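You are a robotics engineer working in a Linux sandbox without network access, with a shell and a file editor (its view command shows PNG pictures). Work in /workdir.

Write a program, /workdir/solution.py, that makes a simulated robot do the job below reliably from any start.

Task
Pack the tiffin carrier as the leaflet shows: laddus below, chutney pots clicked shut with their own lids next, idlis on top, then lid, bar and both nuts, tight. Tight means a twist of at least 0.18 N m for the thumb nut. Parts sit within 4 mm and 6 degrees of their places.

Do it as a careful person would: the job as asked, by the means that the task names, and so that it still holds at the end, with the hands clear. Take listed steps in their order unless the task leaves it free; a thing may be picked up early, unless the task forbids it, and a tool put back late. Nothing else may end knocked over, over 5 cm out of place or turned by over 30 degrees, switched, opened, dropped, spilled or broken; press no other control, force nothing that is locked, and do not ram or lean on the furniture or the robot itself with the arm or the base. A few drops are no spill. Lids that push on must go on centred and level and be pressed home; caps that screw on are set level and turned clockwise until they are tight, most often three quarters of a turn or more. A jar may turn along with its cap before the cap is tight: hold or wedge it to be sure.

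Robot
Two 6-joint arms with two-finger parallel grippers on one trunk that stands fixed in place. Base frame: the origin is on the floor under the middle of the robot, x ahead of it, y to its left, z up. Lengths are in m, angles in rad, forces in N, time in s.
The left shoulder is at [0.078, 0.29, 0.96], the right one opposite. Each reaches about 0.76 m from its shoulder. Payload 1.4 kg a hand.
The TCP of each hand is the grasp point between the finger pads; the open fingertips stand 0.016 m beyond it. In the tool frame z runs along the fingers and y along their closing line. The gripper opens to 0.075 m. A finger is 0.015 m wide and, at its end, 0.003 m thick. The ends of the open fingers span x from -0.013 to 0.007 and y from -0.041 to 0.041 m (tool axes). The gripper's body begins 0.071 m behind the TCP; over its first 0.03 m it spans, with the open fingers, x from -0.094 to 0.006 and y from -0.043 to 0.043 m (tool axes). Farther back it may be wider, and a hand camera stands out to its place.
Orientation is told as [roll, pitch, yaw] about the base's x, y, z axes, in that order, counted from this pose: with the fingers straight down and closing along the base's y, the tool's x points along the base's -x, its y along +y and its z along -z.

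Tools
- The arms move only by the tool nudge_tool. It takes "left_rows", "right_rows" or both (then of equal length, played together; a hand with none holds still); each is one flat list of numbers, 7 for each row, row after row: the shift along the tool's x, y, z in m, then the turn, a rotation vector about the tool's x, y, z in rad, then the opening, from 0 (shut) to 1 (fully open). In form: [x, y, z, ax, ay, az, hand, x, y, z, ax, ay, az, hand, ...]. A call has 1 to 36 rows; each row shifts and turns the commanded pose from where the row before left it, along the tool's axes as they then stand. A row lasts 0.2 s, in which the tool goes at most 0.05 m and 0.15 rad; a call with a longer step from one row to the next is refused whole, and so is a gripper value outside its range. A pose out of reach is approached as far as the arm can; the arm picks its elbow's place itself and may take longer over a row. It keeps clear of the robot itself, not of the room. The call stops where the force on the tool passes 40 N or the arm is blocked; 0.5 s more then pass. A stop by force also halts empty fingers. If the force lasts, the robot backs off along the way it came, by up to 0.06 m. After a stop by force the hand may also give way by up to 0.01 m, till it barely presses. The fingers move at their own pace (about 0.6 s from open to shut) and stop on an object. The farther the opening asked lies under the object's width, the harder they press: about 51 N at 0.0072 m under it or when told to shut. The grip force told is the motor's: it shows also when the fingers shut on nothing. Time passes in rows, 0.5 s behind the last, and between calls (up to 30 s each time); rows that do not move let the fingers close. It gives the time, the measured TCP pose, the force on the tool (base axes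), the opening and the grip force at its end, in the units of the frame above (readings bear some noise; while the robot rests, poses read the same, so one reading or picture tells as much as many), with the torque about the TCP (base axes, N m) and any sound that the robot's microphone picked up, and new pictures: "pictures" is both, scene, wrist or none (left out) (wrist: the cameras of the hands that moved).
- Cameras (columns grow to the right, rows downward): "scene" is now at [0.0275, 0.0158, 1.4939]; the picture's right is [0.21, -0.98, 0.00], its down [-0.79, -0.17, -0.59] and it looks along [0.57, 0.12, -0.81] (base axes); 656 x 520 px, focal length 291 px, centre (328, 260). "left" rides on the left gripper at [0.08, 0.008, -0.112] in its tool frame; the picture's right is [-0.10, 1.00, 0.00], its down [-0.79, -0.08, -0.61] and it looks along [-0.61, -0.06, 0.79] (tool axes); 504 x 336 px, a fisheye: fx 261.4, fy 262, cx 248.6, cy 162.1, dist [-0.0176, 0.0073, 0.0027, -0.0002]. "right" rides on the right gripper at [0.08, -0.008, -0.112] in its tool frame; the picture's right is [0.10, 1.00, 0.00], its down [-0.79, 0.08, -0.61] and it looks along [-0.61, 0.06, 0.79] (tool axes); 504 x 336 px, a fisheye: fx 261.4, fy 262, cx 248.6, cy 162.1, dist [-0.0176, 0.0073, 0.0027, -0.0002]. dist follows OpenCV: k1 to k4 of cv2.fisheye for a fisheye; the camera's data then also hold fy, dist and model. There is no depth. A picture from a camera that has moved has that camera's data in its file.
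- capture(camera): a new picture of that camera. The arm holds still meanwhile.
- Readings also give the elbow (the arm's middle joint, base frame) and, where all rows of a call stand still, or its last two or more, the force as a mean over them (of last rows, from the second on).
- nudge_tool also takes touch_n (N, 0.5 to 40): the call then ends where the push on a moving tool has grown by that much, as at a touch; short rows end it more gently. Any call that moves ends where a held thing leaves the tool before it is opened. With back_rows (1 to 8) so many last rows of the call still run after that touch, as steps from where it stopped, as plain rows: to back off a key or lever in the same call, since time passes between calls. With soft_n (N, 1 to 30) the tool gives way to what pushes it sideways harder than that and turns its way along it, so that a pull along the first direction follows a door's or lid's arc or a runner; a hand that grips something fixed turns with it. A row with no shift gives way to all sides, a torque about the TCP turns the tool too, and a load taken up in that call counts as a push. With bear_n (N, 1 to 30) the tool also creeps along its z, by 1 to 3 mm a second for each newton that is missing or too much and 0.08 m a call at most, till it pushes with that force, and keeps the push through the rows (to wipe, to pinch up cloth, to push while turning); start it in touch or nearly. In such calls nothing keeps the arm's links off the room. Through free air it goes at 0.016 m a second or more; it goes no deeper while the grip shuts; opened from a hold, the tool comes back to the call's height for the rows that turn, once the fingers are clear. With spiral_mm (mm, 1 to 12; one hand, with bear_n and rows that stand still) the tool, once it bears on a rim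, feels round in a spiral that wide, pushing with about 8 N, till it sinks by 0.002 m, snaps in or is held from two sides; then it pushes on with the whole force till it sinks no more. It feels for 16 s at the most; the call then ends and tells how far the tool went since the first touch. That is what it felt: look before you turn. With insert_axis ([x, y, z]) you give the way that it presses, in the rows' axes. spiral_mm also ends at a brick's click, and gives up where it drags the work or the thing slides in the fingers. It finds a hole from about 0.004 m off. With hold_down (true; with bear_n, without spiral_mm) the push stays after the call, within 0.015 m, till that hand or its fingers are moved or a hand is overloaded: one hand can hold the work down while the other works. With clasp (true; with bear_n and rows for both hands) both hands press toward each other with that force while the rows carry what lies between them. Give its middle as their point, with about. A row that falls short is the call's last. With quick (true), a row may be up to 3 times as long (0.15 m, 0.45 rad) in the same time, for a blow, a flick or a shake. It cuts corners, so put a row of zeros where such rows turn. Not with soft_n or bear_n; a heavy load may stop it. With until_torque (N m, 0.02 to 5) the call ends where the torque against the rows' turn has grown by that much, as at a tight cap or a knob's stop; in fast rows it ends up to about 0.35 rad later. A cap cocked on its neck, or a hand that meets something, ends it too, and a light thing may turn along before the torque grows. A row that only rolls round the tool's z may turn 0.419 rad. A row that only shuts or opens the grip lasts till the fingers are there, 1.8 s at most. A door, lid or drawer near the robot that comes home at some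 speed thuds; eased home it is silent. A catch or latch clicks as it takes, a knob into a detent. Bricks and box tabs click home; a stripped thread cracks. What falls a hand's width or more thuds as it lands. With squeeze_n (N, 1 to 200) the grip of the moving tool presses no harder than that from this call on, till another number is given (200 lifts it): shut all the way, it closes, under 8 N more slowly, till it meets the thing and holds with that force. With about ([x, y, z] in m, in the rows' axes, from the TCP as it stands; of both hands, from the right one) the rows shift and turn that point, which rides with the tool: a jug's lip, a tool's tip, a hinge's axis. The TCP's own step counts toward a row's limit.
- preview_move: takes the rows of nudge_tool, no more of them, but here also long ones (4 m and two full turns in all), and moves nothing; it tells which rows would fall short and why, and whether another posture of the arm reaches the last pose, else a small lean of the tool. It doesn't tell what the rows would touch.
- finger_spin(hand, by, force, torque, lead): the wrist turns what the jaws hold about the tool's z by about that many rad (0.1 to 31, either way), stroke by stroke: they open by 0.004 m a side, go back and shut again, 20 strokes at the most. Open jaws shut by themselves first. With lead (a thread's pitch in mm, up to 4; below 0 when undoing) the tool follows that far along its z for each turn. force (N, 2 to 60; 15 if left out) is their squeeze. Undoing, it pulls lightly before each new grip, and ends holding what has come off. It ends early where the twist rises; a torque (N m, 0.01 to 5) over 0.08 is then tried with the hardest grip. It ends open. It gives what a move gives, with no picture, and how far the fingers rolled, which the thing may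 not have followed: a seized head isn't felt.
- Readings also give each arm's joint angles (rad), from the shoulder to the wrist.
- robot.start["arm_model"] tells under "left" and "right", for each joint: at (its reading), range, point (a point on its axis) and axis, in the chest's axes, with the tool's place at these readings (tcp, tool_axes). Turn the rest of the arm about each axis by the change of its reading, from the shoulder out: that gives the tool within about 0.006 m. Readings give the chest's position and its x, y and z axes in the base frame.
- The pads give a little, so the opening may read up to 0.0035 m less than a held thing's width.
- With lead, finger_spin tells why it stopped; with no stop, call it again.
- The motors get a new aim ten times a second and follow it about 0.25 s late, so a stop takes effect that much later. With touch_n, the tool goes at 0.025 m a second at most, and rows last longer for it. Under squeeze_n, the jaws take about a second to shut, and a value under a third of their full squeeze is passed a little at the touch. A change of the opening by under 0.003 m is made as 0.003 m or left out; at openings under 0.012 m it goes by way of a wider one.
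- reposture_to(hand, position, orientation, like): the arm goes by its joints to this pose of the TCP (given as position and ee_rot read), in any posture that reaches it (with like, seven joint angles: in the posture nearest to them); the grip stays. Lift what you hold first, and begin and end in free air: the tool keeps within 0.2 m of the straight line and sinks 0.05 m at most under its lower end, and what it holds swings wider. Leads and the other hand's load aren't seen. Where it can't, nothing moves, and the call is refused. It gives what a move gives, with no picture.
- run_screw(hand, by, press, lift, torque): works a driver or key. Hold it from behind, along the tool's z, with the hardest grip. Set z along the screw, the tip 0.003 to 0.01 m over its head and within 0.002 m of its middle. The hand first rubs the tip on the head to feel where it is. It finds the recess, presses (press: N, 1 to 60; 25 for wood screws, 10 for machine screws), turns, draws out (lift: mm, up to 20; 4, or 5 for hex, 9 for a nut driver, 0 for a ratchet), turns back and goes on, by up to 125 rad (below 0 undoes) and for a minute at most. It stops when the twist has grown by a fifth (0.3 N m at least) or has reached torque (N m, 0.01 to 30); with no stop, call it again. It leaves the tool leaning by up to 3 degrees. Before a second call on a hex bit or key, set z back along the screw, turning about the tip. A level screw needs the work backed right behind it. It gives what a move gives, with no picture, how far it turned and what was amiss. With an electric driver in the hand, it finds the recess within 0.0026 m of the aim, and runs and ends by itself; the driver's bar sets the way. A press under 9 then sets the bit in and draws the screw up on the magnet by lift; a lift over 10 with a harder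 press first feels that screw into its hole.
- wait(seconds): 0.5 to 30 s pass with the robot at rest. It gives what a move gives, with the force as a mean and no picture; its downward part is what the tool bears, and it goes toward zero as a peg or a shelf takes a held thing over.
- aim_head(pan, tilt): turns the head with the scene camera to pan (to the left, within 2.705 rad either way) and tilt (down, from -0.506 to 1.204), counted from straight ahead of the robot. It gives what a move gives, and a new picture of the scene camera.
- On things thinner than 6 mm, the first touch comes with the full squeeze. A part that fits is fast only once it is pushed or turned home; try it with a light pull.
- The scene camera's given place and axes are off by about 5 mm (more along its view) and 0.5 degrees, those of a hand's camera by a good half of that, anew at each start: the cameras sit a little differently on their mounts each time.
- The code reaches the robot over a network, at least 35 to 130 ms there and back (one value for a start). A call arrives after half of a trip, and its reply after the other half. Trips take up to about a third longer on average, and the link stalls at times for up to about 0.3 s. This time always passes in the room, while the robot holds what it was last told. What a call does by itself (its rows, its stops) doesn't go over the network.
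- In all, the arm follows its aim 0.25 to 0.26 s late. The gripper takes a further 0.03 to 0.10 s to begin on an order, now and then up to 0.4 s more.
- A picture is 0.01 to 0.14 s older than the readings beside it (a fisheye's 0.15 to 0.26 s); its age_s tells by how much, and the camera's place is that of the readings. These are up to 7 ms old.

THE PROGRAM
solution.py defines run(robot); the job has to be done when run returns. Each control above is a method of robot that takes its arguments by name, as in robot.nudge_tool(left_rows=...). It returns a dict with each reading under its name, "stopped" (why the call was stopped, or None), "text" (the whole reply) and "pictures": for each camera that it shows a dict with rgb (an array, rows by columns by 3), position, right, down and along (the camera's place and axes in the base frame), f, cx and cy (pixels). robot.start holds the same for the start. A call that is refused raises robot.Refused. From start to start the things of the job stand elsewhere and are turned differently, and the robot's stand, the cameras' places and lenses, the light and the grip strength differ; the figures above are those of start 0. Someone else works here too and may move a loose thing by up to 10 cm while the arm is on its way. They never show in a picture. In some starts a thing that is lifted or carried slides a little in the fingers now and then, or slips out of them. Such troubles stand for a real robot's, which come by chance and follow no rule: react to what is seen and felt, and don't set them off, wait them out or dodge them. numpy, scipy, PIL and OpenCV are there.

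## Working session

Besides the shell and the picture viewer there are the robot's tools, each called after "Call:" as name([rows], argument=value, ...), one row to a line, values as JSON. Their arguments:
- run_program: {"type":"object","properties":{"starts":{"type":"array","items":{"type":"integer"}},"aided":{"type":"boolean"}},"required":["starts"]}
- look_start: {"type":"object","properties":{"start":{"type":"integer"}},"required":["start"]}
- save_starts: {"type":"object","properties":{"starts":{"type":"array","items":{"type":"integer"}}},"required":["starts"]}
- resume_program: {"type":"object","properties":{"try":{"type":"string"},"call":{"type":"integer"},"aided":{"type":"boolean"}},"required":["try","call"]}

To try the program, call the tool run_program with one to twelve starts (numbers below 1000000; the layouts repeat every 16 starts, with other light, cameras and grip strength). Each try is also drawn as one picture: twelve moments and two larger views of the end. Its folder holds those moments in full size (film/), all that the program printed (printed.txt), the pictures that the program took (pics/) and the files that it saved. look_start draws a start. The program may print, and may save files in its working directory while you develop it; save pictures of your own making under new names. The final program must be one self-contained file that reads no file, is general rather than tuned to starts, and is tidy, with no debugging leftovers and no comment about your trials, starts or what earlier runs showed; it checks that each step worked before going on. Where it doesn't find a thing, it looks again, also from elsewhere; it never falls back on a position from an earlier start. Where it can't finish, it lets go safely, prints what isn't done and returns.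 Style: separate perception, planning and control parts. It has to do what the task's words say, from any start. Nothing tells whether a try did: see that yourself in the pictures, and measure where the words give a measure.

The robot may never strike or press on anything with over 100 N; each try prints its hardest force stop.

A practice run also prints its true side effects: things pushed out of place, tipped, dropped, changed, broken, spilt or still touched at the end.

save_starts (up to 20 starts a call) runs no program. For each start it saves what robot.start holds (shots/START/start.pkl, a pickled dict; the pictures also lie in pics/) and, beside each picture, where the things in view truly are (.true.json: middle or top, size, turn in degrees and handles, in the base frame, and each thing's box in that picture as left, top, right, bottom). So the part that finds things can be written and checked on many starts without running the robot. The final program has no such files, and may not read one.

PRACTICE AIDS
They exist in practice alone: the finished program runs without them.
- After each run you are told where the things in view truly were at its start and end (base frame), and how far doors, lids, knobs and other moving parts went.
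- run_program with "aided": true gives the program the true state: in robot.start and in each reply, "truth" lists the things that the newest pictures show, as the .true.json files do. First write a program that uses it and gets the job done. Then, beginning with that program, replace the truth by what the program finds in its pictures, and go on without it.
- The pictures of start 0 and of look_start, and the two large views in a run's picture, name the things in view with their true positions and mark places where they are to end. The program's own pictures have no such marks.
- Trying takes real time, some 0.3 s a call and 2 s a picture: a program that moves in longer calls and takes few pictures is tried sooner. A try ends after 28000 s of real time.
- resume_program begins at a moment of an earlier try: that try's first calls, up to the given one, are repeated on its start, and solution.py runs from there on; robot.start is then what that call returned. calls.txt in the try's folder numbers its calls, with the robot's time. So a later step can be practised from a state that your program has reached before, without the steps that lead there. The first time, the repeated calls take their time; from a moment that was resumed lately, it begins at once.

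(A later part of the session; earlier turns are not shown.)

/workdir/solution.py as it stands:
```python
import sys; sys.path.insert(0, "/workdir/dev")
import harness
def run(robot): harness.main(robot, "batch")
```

Call:
run_program(starts=[33,34,35,36,37,38,39,40,41,42,43,44], aided=true)

```text
start 33: the program ran to its end; ended at 1947 s after 954 calls; force stops 0; side effects: none; picture: runs/028_start33/film.png
truly, at the start (base frame, m): tiffin frame middle [0.384, 0.082, 0.831], turned -9.0 degrees; divided tin middle [0.347, 0.379, 0.768], turned -43.0 degrees; pot tin middle [0.481, 0.54, 0.768], turned -33.0 degrees; divided tin middle [0.498, 0.397, 0.768], turned -41.0 degrees; tiffin lid middle [0.33, 0.522, 0.753], turned -35.0 degrees; laddu middle [0.273, -0.068, 0.763], turned -89.0 degrees; idli middle [0.346, -0.067, 0.755], turned -89.0 degrees; laddu middle [0.275, -0.14, 0.763], turned -89.0 degrees; idli middle [0.348, -0.139, 0.755], turned -89.0 degrees; laddu middle [0.276, -0.212, 0.763], turned -89.0 degrees; idli middle [0.349, -0.211, 0.755], turned -89.0 degrees; laddu middle [0.277, -0.284, 0.763], turned -89.0 degrees; idli middle [0.35, -0.283, 0.755], turned -89.0 degrees; chutney pot middle [0.419, -0.065, 0.757], turned -89.0 degrees; chutney pot middle [0.423, -0.281, 0.757], turned -89.0 degrees; carrying bar middle [0.493, -0.122, 0.772], turned -89.0 degrees
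truly, at the end (base frame, m): tiffin frame middle [0.271, 0.067, 0.831], turned -31.0 degrees; divided tin middle [0.272, 0.068, 0.863], turned -31.0 degrees; pot tin middle [0.272, 0.067, 0.818], turned -31.0 degrees; divided tin middle [0.271, 0.067, 0.773], turned -31.0 degrees; tiffin lid middle [0.271, 0.068, 0.893], turned 149.0 degrees; carrying bar middle [0.272, 0.067, 0.919], turned -31.0 degrees; thumb nut middle [0.331, 0.031, 0.916], turned -176.0 degrees; thumb nut middle [0.212, 0.102, 0.916], turned 4.0 degrees; purple parts tray middle [0.385, -0.174, 0.748], turned -89.0 degrees; purple parts tray middle [0.414, 0.459, 0.748], turned -83.0 degrees
ALL DONE
frame [271.  67.] -31.0| tin(0,1,z99,y0) tin(1,1,z54,y0) tin(0,0,z9,y0) lid(-1,1,z144,y0) bar(1,1,z151,y0) nut(70,0,z167,y35) nut(-69,-0,z167,y35)
calls 954 clock 1947.2 real 2471 cpu 98

start 34: the program ran to its end; ended at 1858 s after 873 calls; force stops 0; side effects: none; picture: runs/028_start34/film.png
truly, at the start (base frame, m): tiffin frame middle [0.47, 0.076, 0.831], turned 45.0 degrees; divided tin middle [0.424, 0.318, 0.768], turned -50.0 degrees; pot tin middle [0.576, 0.462, 0.768], turned -40.0 degrees; divided tin middle [0.576, 0.318, 0.768], turned -48.0 degrees; tiffin lid middle [0.424, 0.462, 0.753], turned -42.0 degrees; laddu middle [0.382, -0.149, 0.763], turned -81.0 degrees; idli middle [0.454, -0.137, 0.755], turned -81.0 degrees; laddu middle [0.393, -0.22, 0.763], turned -81.0 degrees; idli middle [0.482, -0.22, 0.755], turned -85.0 degrees; laddu middle [0.405, -0.291, 0.763], turned -81.0 degrees; idli middle [0.477, -0.28, 0.755], turned -81.0 degrees; laddu middle [0.417, -0.362, 0.763], turned -81.0 degrees; idli middle [0.489, -0.351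, 0.755], turned -81.0 degrees; chutney pot middle [0.526, -0.126, 0.757], turned -81.0 degrees; chutney pot middle [0.561, -0.339, 0.757], turned -81.0 degrees; carrying bar middle [0.607, -0.171, 0.772], turned -81.0 degrees
truly, at the end (base frame, m): tiffin frame middle [0.366, -0.016, 0.831], turned -48.0 degrees; divided tin middle [0.366, -0.016, 0.773], turned -48.0 degrees; pot tin middle [0.367, -0.016, 0.818], turned -48.0 degrees; divided tin middle [0.367, -0.016, 0.863], turned -48.0 degrees; tiffin lid middle [0.367, -0.017, 0.893], turned -48.0 degrees; carrying bar middle [0.366, -0.016, 0.919], turned -49.0 degrees; thumb nut middle [0.413, -0.068, 0.916], turned -54.0 degrees; thumb nut middle [0.32, 0.035, 0.916], turned -40.0 degrees; purple parts tray middle [0.508, -0.238, 0.748], turned -81.0 degrees; purple parts tray middle [0.5, 0.39, 0.748], turned -90.0 degrees
ALL DONE
frame [366. -16.] -48.0| tin(-0,0,z9,y0) tin(1,1,z54,y0) tin(1,1,z99,y0) lid(1,0,z144,y0) bar(-0,0,z151,y-1) nut(70,0,z167,y-6) nut(-69,-0,z167,y8)
calls 873 clock 1857.5 real 2411 cpu 105

start 35: the program ran to its end; ended at 2116 s after 1001 calls; force stops 0; side effects: none; picture: runs/028_start35/film.png
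truly, at the start (base frame, m): tiffin frame middle [0.578, -0.034, 0.831], turned 155.0 degrees; divided tin middle [0.449, 0.213, 0.768], turned -51.0 degrees; pot tin middle [0.605, 0.353, 0.768], turned -41.0 degrees; divided tin middle [0.601, 0.209, 0.768], turned -49.0 degrees; tiffin lid middle [0.453, 0.357, 0.753], turned -43.0 degrees; laddu middle [0.369, -0.208, 0.763], turned -89.0 degrees; idli middle [0.442, -0.207, 0.755], turned -89.0 degrees; laddu middle [0.37, -0.28, 0.763], turned -89.0 degrees; idli middle [0.436, -0.27, 0.755], turned 38.0 degrees; laddu middle [0.372, -0.352, 0.763], turned -89.0 degrees; idli middle [0.445, -0.351, 0.755], turned -89.0 degrees; laddu middle [0.373, -0.424, 0.763], turned -89.0 degrees; idli middle [0.446, -0.423, 0.755], turned -89.0 degrees; chutney pot middle [0.515, -0.206, 0.757], turned -89.0 degrees; chutney pot middle [0.519, -0.422, 0.757], turned -89.0 degrees; carrying bar middle [0.589, -0.262, 0.772], turned -89.0 degrees
truly, at the end (base frame, m): tiffin frame middle [0.365, -0.054, 0.831], turned 125.0 degrees; divided tin middle [0.366, -0.053, 0.773], turned -55.0 degrees; pot tin middle [0.366, -0.054, 0.818], turned -55.0 degrees; divided tin middle [0.366, -0.053, 0.863], turned -55.0 degrees; tiffin lid middle [0.366, -0.054, 0.893], turned -55.0 degrees; carrying bar middle [0.365, -0.054, 0.919], turned -55.0 degrees; thumb nut middle [0.325, 0.002, 0.916], turned 7.0 degrees; thumb nut middle [0.405, -0.111, 0.916], turned -102.0 degrees; purple parts tray middle [0.481, -0.314, 0.748], turned -89.0 degrees
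ALL DONE
frame [365. -54.] 125.0| tin(0,-1,z9,y0) tin(-1,-1,z54,y0) tin(0,-1,z99,y0) lid(-1,-1,z144,y0) bar(0,0,z151,y0) nut(69,1,z167,y62) nut(-70,-0,z167,y-47)
calls 1001 clock 2116.3 real 2637 cpu 110

start 36: the program ran to its end; ended at 2037 s after 979 calls; force stops 0; side effects: none; picture: runs/028_start36/film.png
truly, at the start (base frame, m): tiffin frame middle [0.505, 0.001, 0.831], turned -128.0 degrees; divided tin middle [0.451, 0.237, 0.768], turned -42.0 degrees; pot tin middle [0.582, 0.401, 0.768], turned -32.0 degrees; divided tin middle [0.602, 0.258, 0.768], turned -40.0 degrees; tiffin lid middle [0.431, 0.379, 0.753], turned -34.0 degrees; laddu middle [0.395, -0.169, 0.763], turned -96.0 degrees; idli middle [0.467, -0.176, 0.755], turned -96.0 degrees; laddu middle [0.388, -0.241, 0.763], turned -96.0 degrees; idli middle [0.445, -0.248, 0.755], turned 40.0 degrees; laddu middle [0.381, -0.313, 0.763], turned -96.0 degrees; idli middle [0.453, -0.32, 0.755], turned -96.0 degrees; laddu middle [0.374, -0.384, 0.763], turned -96.0 degrees; idli middle [0.446, -0.391, 0.755], turned -96.0 degrees; chutney pot middle [0.54, -0.184, 0.757], turned -96.0 degrees; chutney pot middle [0.519, -0.399, 0.757], turned -96.0 degrees; carrying bar middle [0.607, -0.249, 0.772], turned -96.0 degrees
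truly, at the end (base frame, m): tiffin frame middle [0.367, -0.034, 0.831], turned 127.0 degrees; divided tin middle [0.368, -0.034, 0.773], turned -52.0 degrees; pot tin middle [0.368, -0.034, 0.818], turned -53.0 degrees; divided tin middle [0.368, -0.033, 0.863], turned -53.0 degrees; tiffin lid middle [0.367, -0.033, 0.893], turned -52.0 degrees; carrying bar middle [0.367, -0.034, 0.919], turned -53.0 degrees; thumb nut middle [0.409, -0.088, 0.916], turned -88.0 degrees; thumb nut middle [0.326, 0.021, 0.916], turned -136.0 degrees; purple parts tray middle [0.494, -0.288, 0.748], turned -96.0 degrees
[286] the red pot does not go all the way down
ALL DONE
frame [367. -34.] 127.0| tin(-1,-1,z9,y1) tin(-1,-1,z54,y0) tin(0,-1,z99,y0) lid(1,-1,z144,y1) bar(0,0,z151,y0) nut(-68,-1,z167,y-35) nut(69,-0,z167,y-83)
calls 979 clock 2036.7 real 2637 cpu 108

start 37: the program ran to its end; ended at 1940 s after 942 calls; force stops 0; side effects: none; picture: runs/028_start37/film.png
truly, at the start (base frame, m): tiffin frame middle [0.497, 0.016, 0.831], turned 149.0 degrees; divided tin middle [0.413, 0.25, 0.768], turned -54.0 degrees; pot tin middle [0.576, 0.382, 0.768], turned -44.0 degrees; divided tin middle [0.565, 0.239, 0.768], turned -52.0 degrees; tiffin lid middle [0.424, 0.394, 0.753], turned -46.0 degrees; laddu middle [0.376, -0.194, 0.763], turned -80.0 degrees; idli middle [0.447, -0.182, 0.755], turned -80.0 degrees; laddu middle [0.388, -0.265, 0.763], turned -80.0 degrees; idli middle [0.464, -0.24, 0.755], turned 15.0 degrees; laddu middle [0.4, -0.336, 0.763], turned -80.0 degrees; idli middle [0.458, -0.317, 0.755], turned 105.0 degrees; laddu middle [0.412, -0.407, 0.763], turned -80.0 degrees; idli middle [0.484, -0.395, 0.755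], turned -80.0 degrees; chutney pot middle [0.519, -0.169, 0.757], turned -80.0 degrees; chutney pot middle [0.556, -0.382, 0.757], turned -80.0 degrees; carrying bar middle [0.601, -0.214, 0.772], turned -80.0 degrees
truly, at the end (base frame, m): tiffin frame middle [0.363, -0.062, 0.831], turned 127.0 degrees; divided tin middle [0.364, -0.061, 0.773], turned -53.0 degrees; pot tin middle [0.364, -0.061, 0.818], turned -54.0 degrees; divided tin middle [0.364, -0.061, 0.863], turned -53.0 degrees; tiffin lid middle [0.364, -0.062, 0.893], turned -54.0 degrees; carrying bar middle [0.364, -0.062, 0.919], turned -54.0 degrees; thumb nut middle [0.322, -0.006, 0.916], turned -2.0 degrees; thumb nut middle [0.404, -0.117, 0.916], turned -110.0 degrees; purple parts tray middle [0.502, -0.282, 0.748], turned -80.0 degrees
ALL DONE
frame [363. -62.] 127.0| tin(0,-1,z9,y0) tin(0,-1,z54,y-1) tin(0,-1,z99,y0) lid(-1,-1,z144,y-1) bar(-1,-1,z151,y-1) nut(69,-1,z167,y51) nut(-69,0,z167,y-57)
calls 942 clock 1940.2 real 2469 cpu 112

start 38: the program ran to its end; ended at 2129 s after 1000 calls; force stops 0; side effects: none; picture: runs/028_start38/film.png
truly, at the start (base frame, m): tiffin frame middle [0.538, -0.036, 0.831], turned 34.0 degrees; divided tin middle [0.464, 0.215, 0.768], turned -58.0 degrees; pot tin middle [0.634, 0.338, 0.768], turned -48.0 degrees; divided tin middle [0.615, 0.195, 0.768], turned -56.0 degrees; tiffin lid middle [0.484, 0.358, 0.753], turned -50.0 degrees; laddu middle [0.426, -0.229, 0.763], turned -86.0 degrees; idli middle [0.499, -0.223, 0.755], turned -86.0 degrees; laddu middle [0.431, -0.3, 0.763], turned -86.0 degrees; idli middle [0.504, -0.295, 0.755], turned -86.0 degrees; laddu middle [0.436, -0.372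, 0.763], turned -86.0 degrees; idli middle [0.498, -0.353, 0.755], turned 90.0 degrees; laddu middle [0.442, -0.444, 0.763], turned -86.0 degrees; idli middle [0.514, -0.439, 0.755], turned -86.0 degrees; chutney pot middle [0.572, -0.218, 0.757], turned -86.0 degrees; chutney pot middle [0.587, -0.433, 0.757], turned -86.0 degrees; carrying bar middle [0.649, -0.271, 0.772], turned -86.0 degrees
truly, at the end (base frame, m): tiffin frame middle [0.394, -0.059, 0.831], turned -59.0 degrees; divided tin middle [0.394, -0.059, 0.773], turned -59.0 degrees; pot tin middle [0.394, -0.059, 0.818], turned -58.0 degrees; divided tin middle [0.395, -0.059, 0.863], turned -59.0 degrees; tiffin lid middle [0.395, -0.06, 0.893], turned -59.0 degrees; carrying bar middle [0.394, -0.06, 0.919], turned -59.0 degrees; thumb nut middle [0.43, -0.118, 0.916], turned -80.0 degrees; thumb nut middle [0.358, 0.0, 0.916], turned -47.0 degrees; purple parts tray middle [0.544, -0.328, 0.748], turned -86.0 degrees
[261] the red pot does not go all the way down
ALL DONE
frame [394. -59.] -59.0| tin(0,0,z9,y0) tin(0,0,z54,y1) tin(1,1,z99,y0) lid(1,0,z144,y0) bar(1,-1,z151,y0) nut(69,0,z167,y-21) nut(-69,-0,z167,y12)
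calls 1000 clock 2129.1 real 2699 cpu 110

start 39: the program ran to its end; ended at 2023 s after 966 calls; force stops 0; side effects: none; picture: runs/028_start39/film.png
truly, at the start (base frame, m): tiffin frame middle [0.482, 0.057, 0.831], turned -87.0 degrees; divided tin middle [0.434, 0.372, 0.768], turned -58.0 degrees; pot tin middle [0.604, 0.494, 0.768], turned -48.0 degrees; divided tin middle [0.585, 0.352, 0.768], turned -56.0 degrees; tiffin lid middle [0.454, 0.515, 0.753], turned -50.0 degrees; laddu middle [0.39, -0.106, 0.763], turned -93.0 degrees; idli middle [0.463, -0.109, 0.755], turned -93.0 degrees; laddu middle [0.387, -0.178, 0.763], turned -93.0 degrees; idli middle [0.459, -0.181, 0.755], turned -93.0 degrees; laddu middle [0.383, -0.25, 0.763], turned -93.0 degrees; idli middle [0.457, -0.271, 0.755], turned 85.0 degrees; laddu middle [0.38, -0.322, 0.763], turned -93.0 degrees; idli middle [0.453, -0.325, 0.755], turned -93.0 degrees; chutney pot middle [0.536, -0.113, 0.757], turned -93.0 degrees; chutney pot middle [0.526, -0.328, 0.757], turned -93.0 degrees; carrying bar middle [0.606, -0.174, 0.772], turned -93.0 degrees
truly, at the end (base frame, m): tiffin frame middle [0.367, 0.038, 0.831], turned -37.0 degrees; divided tin middle [0.368, 0.038, 0.773], turned -37.0 degrees; pot tin middle [0.368, 0.038, 0.818], turned -37.0 degrees; divided tin middle [0.368, 0.038, 0.863], turned -37.0 degrees; tiffin lid middle [0.368, 0.039, 0.893], turned -37.0 degrees; carrying bar middle [0.368, 0.039, 0.919], turned -37.0 degrees; thumb nut middle [0.422, -0.004, 0.916], turned -159.0 degrees; thumb nut middle [0.312, 0.079, 0.916], turned -15.0 degrees; purple parts tray middle [0.495, -0.219, 0.748], turned -93.0 degrees
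[520] the bar does not sit right
ALL DONE
frame [367.  38.] -37.0| tin(1,1,z9,y0) tin(1,1,z54,y0) tin(1,1,z99,y0) lid(0,1,z144,y0) bar(0,1,z151,y0) nut(69,-0,z167,y58) nut(-69,-0,z167,y22)
calls 966 clock 2022.8 real 2589 cpu 96

start 40: the program ran to its end; ended at 2131 s after 1010 calls; force stops 0; side effects: none; picture: runs/028_start40/film.png
truly, at the start (base frame, m): tiffin frame middle [0.57, 0.011, 0.831], turned -111.0 degrees; divided tin middle [0.441, 0.267, 0.768], turned -52.0 degrees; pot tin middle [0.597, 0.406, 0.768], turned -42.0 degrees; divided tin middle [0.593, 0.262, 0.768], turned -50.0 degrees; tiffin lid middle [0.445, 0.411, 0.753], turned -44.0 degrees; laddu middle [0.41, -0.155, 0.763], turned -95.0 degrees; idli middle [0.482, -0.161, 0.755], turned -95.0 degrees; laddu middle [0.404, -0.227, 0.763], turned -95.0 degrees; idli middle [0.476, -0.233, 0.755], turned -95.0 degrees; laddu middle [0.398, -0.298, 0.763], turned -95.0 degrees; idli middle [0.47, -0.305, 0.755], turned -95.0 degrees; laddu middle [0.391, -0.37, 0.763], turned -95.0 degrees; idli middle [0.464, -0.376, 0.755], turned -95.0 degrees; chutney pot middle [0.555, -0.167, 0.757], turned -95.0 degrees; chutney pot middle [0.537, -0.382, 0.757], turned -95.0 degrees; carrying bar middle [0.623, -0.231, 0.772], turned -95.0 degrees
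truly, at the end (base frame, m): tiffin frame middle [0.341, -0.027, 0.831], turned -43.0 degrees; divided tin middle [0.342, -0.027, 0.773], turned -43.0 degrees; pot tin middle [0.342, -0.027, 0.818], turned -43.0 degrees; divided tin middle [0.342, -0.027, 0.863], turned -43.0 degrees; tiffin lid middle [0.342, -0.027, 0.893], turned -43.0 degrees; carrying bar middle [0.341, -0.026, 0.919], turned -43.0 degrees; thumb nut middle [0.29, 0.02, 0.916], turned 28.0 degrees; thumb nut middle [0.391, -0.074, 0.916], turned 137.0 degrees; purple parts tray middle [0.51, -0.272, 0.748], turned -95.0 degrees
[282] the red pot does not go all the way down
[411] the idli has been moved
ALL DONE
frame [341. -27.] -43.0| tin(1,1,z9,y0) tin(1,1,z54,y0) tin(1,1,z99,y0) lid(1,1,z144,y0) bar(-1,1,z151,y0) nut(-69,-0,z167,y71) nut(69,-0,z167,y0)
calls 1010 clock 2130.8 real 2638 cpu 106

start 41: the program ran to its end; ended at 2344 s after 1155 calls; force stops 0; side effects: none; picture: runs/028_start41/film.png
truly, at the start (base frame, m): tiffin frame middle [0.498, 0.151, 0.831], turned 89.0 degrees; divided tin middle [0.368, 0.382, 0.768], turned -52.0 degrees; pot tin middle [0.526, 0.519, 0.768], turned -42.0 degrees; divided tin middle [0.52, 0.375, 0.768], turned -50.0 degrees; tiffin lid middle [0.374, 0.526, 0.753], turned -44.0 degrees; laddu middle [0.324, -0.063, 0.763], turned -89.0 degrees; idli middle [0.397, -0.061, 0.755], turned -89.0 degrees; laddu middle [0.325, -0.135, 0.763], turned -89.0 degrees; idli middle [0.398, -0.133, 0.755], turned -89.0 degrees; laddu middle [0.327, -0.207, 0.763], turned -89.0 degrees; idli middle [0.4, -0.205, 0.755], turned -89.0 degrees; laddu middle [0.329, -0.279, 0.763], turned -89.0 degrees; idli middle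 [0.402, -0.277, 0.755], turned -89.0 degrees; chutney pot middle [0.47, -0.06, 0.757], turned -89.0 degrees; chutney pot middle [0.475, -0.276, 0.757], turned -89.0 degrees; carrying bar middle [0.544, -0.116, 0.772], turned -89.0 degrees
truly, at the end (base frame, m): tiffin frame middle [0.326, 0.067, 0.831], turned -35.0 degrees; divided tin middle [0.326, 0.066, 0.773], turned -36.0 degrees; pot tin middle [0.327, 0.067, 0.818], turned -35.0 degrees; divided tin middle [0.326, 0.067, 0.863], turned -35.0 degrees; tiffin lid middle [0.326, 0.067, 0.893], turned -35.0 degrees; carrying bar middle [0.325, 0.067, 0.919], turned -36.0 degrees; thumb nut middle [0.269, 0.106, 0.916], turned -71.0 degrees; thumb nut middle [0.382, 0.028, 0.916], turned -120.0 degrees; purple parts tray middle [0.436, -0.168, 0.748], turned -89.0 degrees; purple parts tray middle [0.447, 0.451, 0.748], turned -92.0 degrees
[65] DROP frame [497. 148.  23.]
[67] the frame slipped out (forced)
[87] the left hand was stopped: stopped in row 7 (left hand): the held thing left the tool; the commanded pose is now the measured one
[100] DROP divided tin [380. 379.  40.]
[102] the divided tin slipped out (forced)
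[138] DROP laddu [ 325. -211.   42.]
[140] the laddu slipped out (forced)
[165] the laddu is not to be seen
[254] DROP pot tin [527. 510.  36.]
[256] the pot tin slipped out (forced)
[302] DROP green pot [470. -65.  37.]
[304] the green pot slipped out (forced)
[336] DROP red pot [ 474. -280.   36.]
[338] the red pot slipped out (forced)
[373] DROP green pot lid [ 473. -208.   38.]
[375] the green pot lid slipped out (forced)
[421] DROP red pot lid [ 478. -129.   38.]
[423] the red pot lid slipped out (forced)
[514] DROP idli [ 400. -137.   38.]
[516] the idli slipped out (forced)
[618] DROP lid [378. 520.  38.]
[620] the lid slipped out (forced)
[668] DROP bar [ 540. -123.   34.]
[670] the bar slipped out (forced)
[715] DROP nut [ 538. -286.   40.]
[717] the nut slipped out (forced)
ALL DONE
frame [326.  67.] -35.0| tin(1,-1,z9,y-1) tin(1,1,z54,y0) tin(0,0,z99,y0) lid(0,0,z144,y0) bar(-1,-1,z151,y-1) nut(-69,-1,z167,y-36) nut(68,0,z167,y-85)
calls 1155 clock 2343.8 real 2835 cpu 122

start 42: the program ran to its end; ended at 643 s after 222 calls; force stops 0; side effects: none; picture: runs/028_start42/film.png
truly, at the start (base frame, m): tiffin frame middle [0.431, 0.107, 0.831], turned -62.0 degrees; divided tin middle [0.387, 0.318, 0.768], turned -49.0 degrees; pot tin middle [0.536, 0.466, 0.768], turned -39.0 degrees; divided tin middle [0.539, 0.322, 0.768], turned -47.0 degrees; tiffin lid middle [0.384, 0.462, 0.753], turned -41.0 degrees; laddu middle [0.335, -0.106, 0.763], turned -86.0 degrees; idli middle [0.408, -0.1, 0.755], turned -86.0 degrees; laddu middle [0.34, -0.178, 0.763], turned -86.0 degrees; idli middle [0.407, -0.189, 0.755], turned -20.0 degrees; laddu middle [0.345, -0.249, 0.763], turned -86.0 degrees; idli middle [0.418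, -0.244, 0.755], turned -86.0 degrees; laddu middle [0.351, -0.321, 0.763], turned -86.0 degrees; idli middle [0.423, -0.316, 0.755], turned -86.0 degrees; chutney pot middle [0.48, -0.095, 0.757], turned -86.0 degrees; chutney pot middle [0.496, -0.31, 0.757], turned -86.0 degrees; carrying bar middle [0.557, -0.148, 0.772], turned -86.0 degrees
truly, at the end (base frame, m): tiffin frame middle [0.315, 0.034, 0.831], turned -36.0 degrees; divided tin middle [0.449, 0.251, 0.778], turned -29.0 degrees; pot tin middle [0.536, 0.466, 0.768], turned -39.0 degrees; divided tin middle [0.541, 0.324, 0.768], turned -47.0 degrees; tiffin lid middle [0.384, 0.462, 0.753], turned -41.0 degrees; laddu middle [0.335, -0.106, 0.763], turned -86.0 degrees; idli middle [0.408, -0.1, 0.755], turned -86.0 degrees; laddu middle [0.34, -0.178, 0.763], turned -86.0 degrees; idli middle [0.407, -0.189, 0.755], turned -20.0 degrees; laddu middle [0.345, -0.249, 0.763], turned -86.0 degrees; idli middle [0.418, -0.244, 0.755], turned -86.0 degrees; laddu middle [0.351, -0.321, 0.763], turned -86.0 degrees; idli middle [0.423, -0.316, 0.755], turned -86.0 degrees; chutney pot middle [0.48, -0.095, 0.757], turned -86.0 degrees; chutney pot middle [0.496, -0.31, 0.757], turned -86.0 degrees; carrying bar middle [0.557, -0.148, 0.772], turned -86.0 degrees
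[94] DROP divided tin [454. 245. 133.]
[96] the divided tin slipped out (forced)
[112] the divided tin is not to be seen
[135] the divided tin is not to be seen
[159] the divided tin is not to be seen
[178] the divided tin is not to be seen
[195] the divided tin is not to be seen
[218] the divided tin is not to be seen
GAVE UP at the bottom tin
frame [315.  34.] -36.0|
calls 222 clock 642.6 real 616 cpu 62

start 43: the program ran to its end; ended at 2032 s after 961 calls; force stops 0; side effects: none; picture: runs/028_start43/film.png
truly, at the start (base frame, m): tiffin frame middle [0.441, 0.14, 0.831], turned -127.0 degrees; divided tin middle [0.395, 0.368, 0.768], turned -47.0 degrees; pot tin middle [0.539, 0.52, 0.768], turned -37.0 degrees; divided tin middle [0.547, 0.376, 0.768], turned -45.0 degrees; tiffin lid middle [0.388, 0.511, 0.753], turned -39.0 degrees; laddu middle [0.34, -0.062, 0.763], turned -91.0 degrees; idli middle [0.413, -0.064, 0.755], turned -91.0 degrees; laddu middle [0.339, -0.134, 0.763], turned -91.0 degrees; idli middle [0.392, -0.118, 0.755], turned -173.0 degrees; laddu middle [0.337, -0.206, 0.763], turned -91.0 degrees; idli middle [0.41, -0.208, 0.755], turned -91.0 degrees; laddu middle [0.335, -0.278, 0.763], turned -91.0 degrees; idli middle [0.408, -0.28, 0.755], turned -91.0 degrees; chutney pot middle [0.486, -0.066, 0.757], turned -91.0 degrees; chutney pot middle [0.481, -0.281, 0.757], turned -91.0 degrees; carrying bar middle [0.558, -0.125, 0.772], turned -91.0 degrees
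truly, at the end (base frame, m): tiffin frame middle [0.314, 0.084, 0.831], turned 149.0 degrees; divided tin middle [0.313, 0.084, 0.773], turned -32.0 degrees; pot tin middle [0.314, 0.084, 0.818], turned -31.0 degrees; divided tin middle [0.314, 0.084, 0.863], turned -31.0 degrees; tiffin lid middle [0.314, 0.083, 0.893], turned -32.0 degrees; carrying bar middle [0.314, 0.084, 0.919], turned -32.0 degrees; thumb nut middle [0.255, 0.12, 0.916], turned -67.0 degrees; thumb nut middle [0.373, 0.048, 0.916], turned -93.0 degrees; purple parts tray middle [0.448, -0.173, 0.748], turned -91.0 degrees; purple parts tray middle [0.467, 0.444, 0.748], turned -87.0 degrees
[125] DROP laddu [330.  95.  66.]
[127] the laddu slipped out (forced)
[402] DROP idli [286.  78. 156.]
[404] the idli slipped out (forced)
ALL DONE
frame [314.  84.] 149.0| tin(1,1,z9,y-1) tin(-0,0,z54,y0) tin(-0,0,z99,y0) lid(-1,1,z144,y-1) bar(-0,0,z151,y-1) nut(69,-0,z167,y-36) nut(-69,0,z167,y-62)
calls 961 clock 2032.1 real 2605 cpu 111

start 44: the program ran to its end; ended at 936 s after 373 calls; force stops 0; side effects: ti laddu on the floor; picture: runs/028_start44/film.png
truly, at the start (base frame, m): tiffin frame middle [0.52, 0.136, 0.831], turned 16.0 degrees; divided tin middle [0.421, 0.415, 0.768], turned -61.0 degrees; pot tin middle [0.598, 0.528, 0.768], turned -51.0 degrees; divided tin middle [0.57, 0.386, 0.768], turned -59.0 degrees; tiffin lid middle [0.449, 0.557, 0.753], turned -53.0 degrees; laddu middle [0.376, -0.079, 0.763], turned -87.0 degrees; idli middle [0.448, -0.076, 0.755], turned -87.0 degrees; laddu middle [0.379, -0.151, 0.763], turned -87.0 degrees; idli middle [0.452, -0.148, 0.755], turned -87.0 degrees; laddu middle [0.383, -0.223, 0.763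], turned -87.0 degrees; idli middle [0.456, -0.219, 0.755], turned -87.0 degrees; laddu middle [0.386, -0.295, 0.763], turned -87.0 degrees; idli middle [0.459, -0.291, 0.755], turned -87.0 degrees; chutney pot middle [0.521, -0.072, 0.757], turned -87.0 degrees; chutney pot middle [0.532, -0.288, 0.757], turned -87.0 degrees; carrying bar middle [0.597, -0.126, 0.772], turned -87.0 degrees
truly, at the end (base frame, m): tiffin frame middle [0.369, 0.062, 0.831], turned -36.0 degrees; divided tin middle [0.369, 0.062, 0.773], turned -37.0 degrees; pot tin middle [0.598, 0.528, 0.768], turned -51.0 degrees; divided tin middle [0.57, 0.386, 0.768], turned -59.0 degrees; tiffin lid middle [0.449, 0.557, 0.753], turned -53.0 degrees; laddu middle [0.373, 0.03, 0.772], turned -139.0 degrees; idli middle [0.448, -0.076, 0.755], turned -87.0 degrees; laddu middle [0.4, 0.066, 0.772], turned 56.0 degrees; idli middle [0.452, -0.148, 0.755], turned -87.0 degrees; laddu middle [0.361, 1.009, 0.017], turned -119.0 degrees; idli middle [0.456, -0.22, 0.755], turned -87.0 degrees; laddu middle [0.361, 0.094, 0.772], turned -35.0 degrees; idli middle [0.459, -0.291, 0.755], turned -87.0 degrees; chutney pot middle [0.521, -0.072, 0.757], turned -87.0 degrees; chutney pot middle [0.532, -0.288, 0.757], turned -87.0 degrees; carrying bar middle [0.597, -0.126, 0.772], turned -87.0 degrees
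[157] DROP laddu [357. -78. 128.]
[159] the laddu slipped out (forced)
[228] the laddu is not to be seen
[252] the laddu is not to be seen
[276] the laddu is not to be seen
[300] the laddu is not to be seen
[324] the laddu is not to be seen
[348] the laddu is not to be seen
[370] the laddu is not to be seen
GAVE UP at laddu 4
frame [369.  62.] -36.0| tin(0,-0,z9,y-1) laddu(22,-24,z15,t1) laddu(23,21,z14,t1) laddu(-25,21,z11,t10)
calls 373 clock 936.3 real 880 cpu 68
```

```bash
cd /workdir; ls; wc -l src/*.py; cat build.sh
```

```text
build.sh
dev
pics
runs
shots
solution.py
src
start0
   167 src/a_geometry.py
   221 src/b_arm.py
   326 src/c_parts.py
   246 src/d_picture.py
   424 src/e_world.py
   343 src/f_plan.py
   361 src/g_control.py
   110 src/h_job.py
   286 src/i_steps.py
   281 src/j_pack.py
  2765 total
#!/bin/sh
# dev build: ./build.sh dev NAME  (NAME = function in dev/trial.py) ; final: ./build.sh
cd /workdir
cat src/[a-z]_*.py > dev/allcode.py
if [ "$1" = dev ]; then
printf 'import sys; sys.path.insert(0, "/workdir/dev")\nimport harness\ndef run(robot): harness.main(robot, "%s")\n' "$2" > solution.py
else cp dev/allcode.py solution.py; fi
python3 -m pyflakes dev/allcode.py 2>/dev/null || python3 -m py_compile dev/allcode.py
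```

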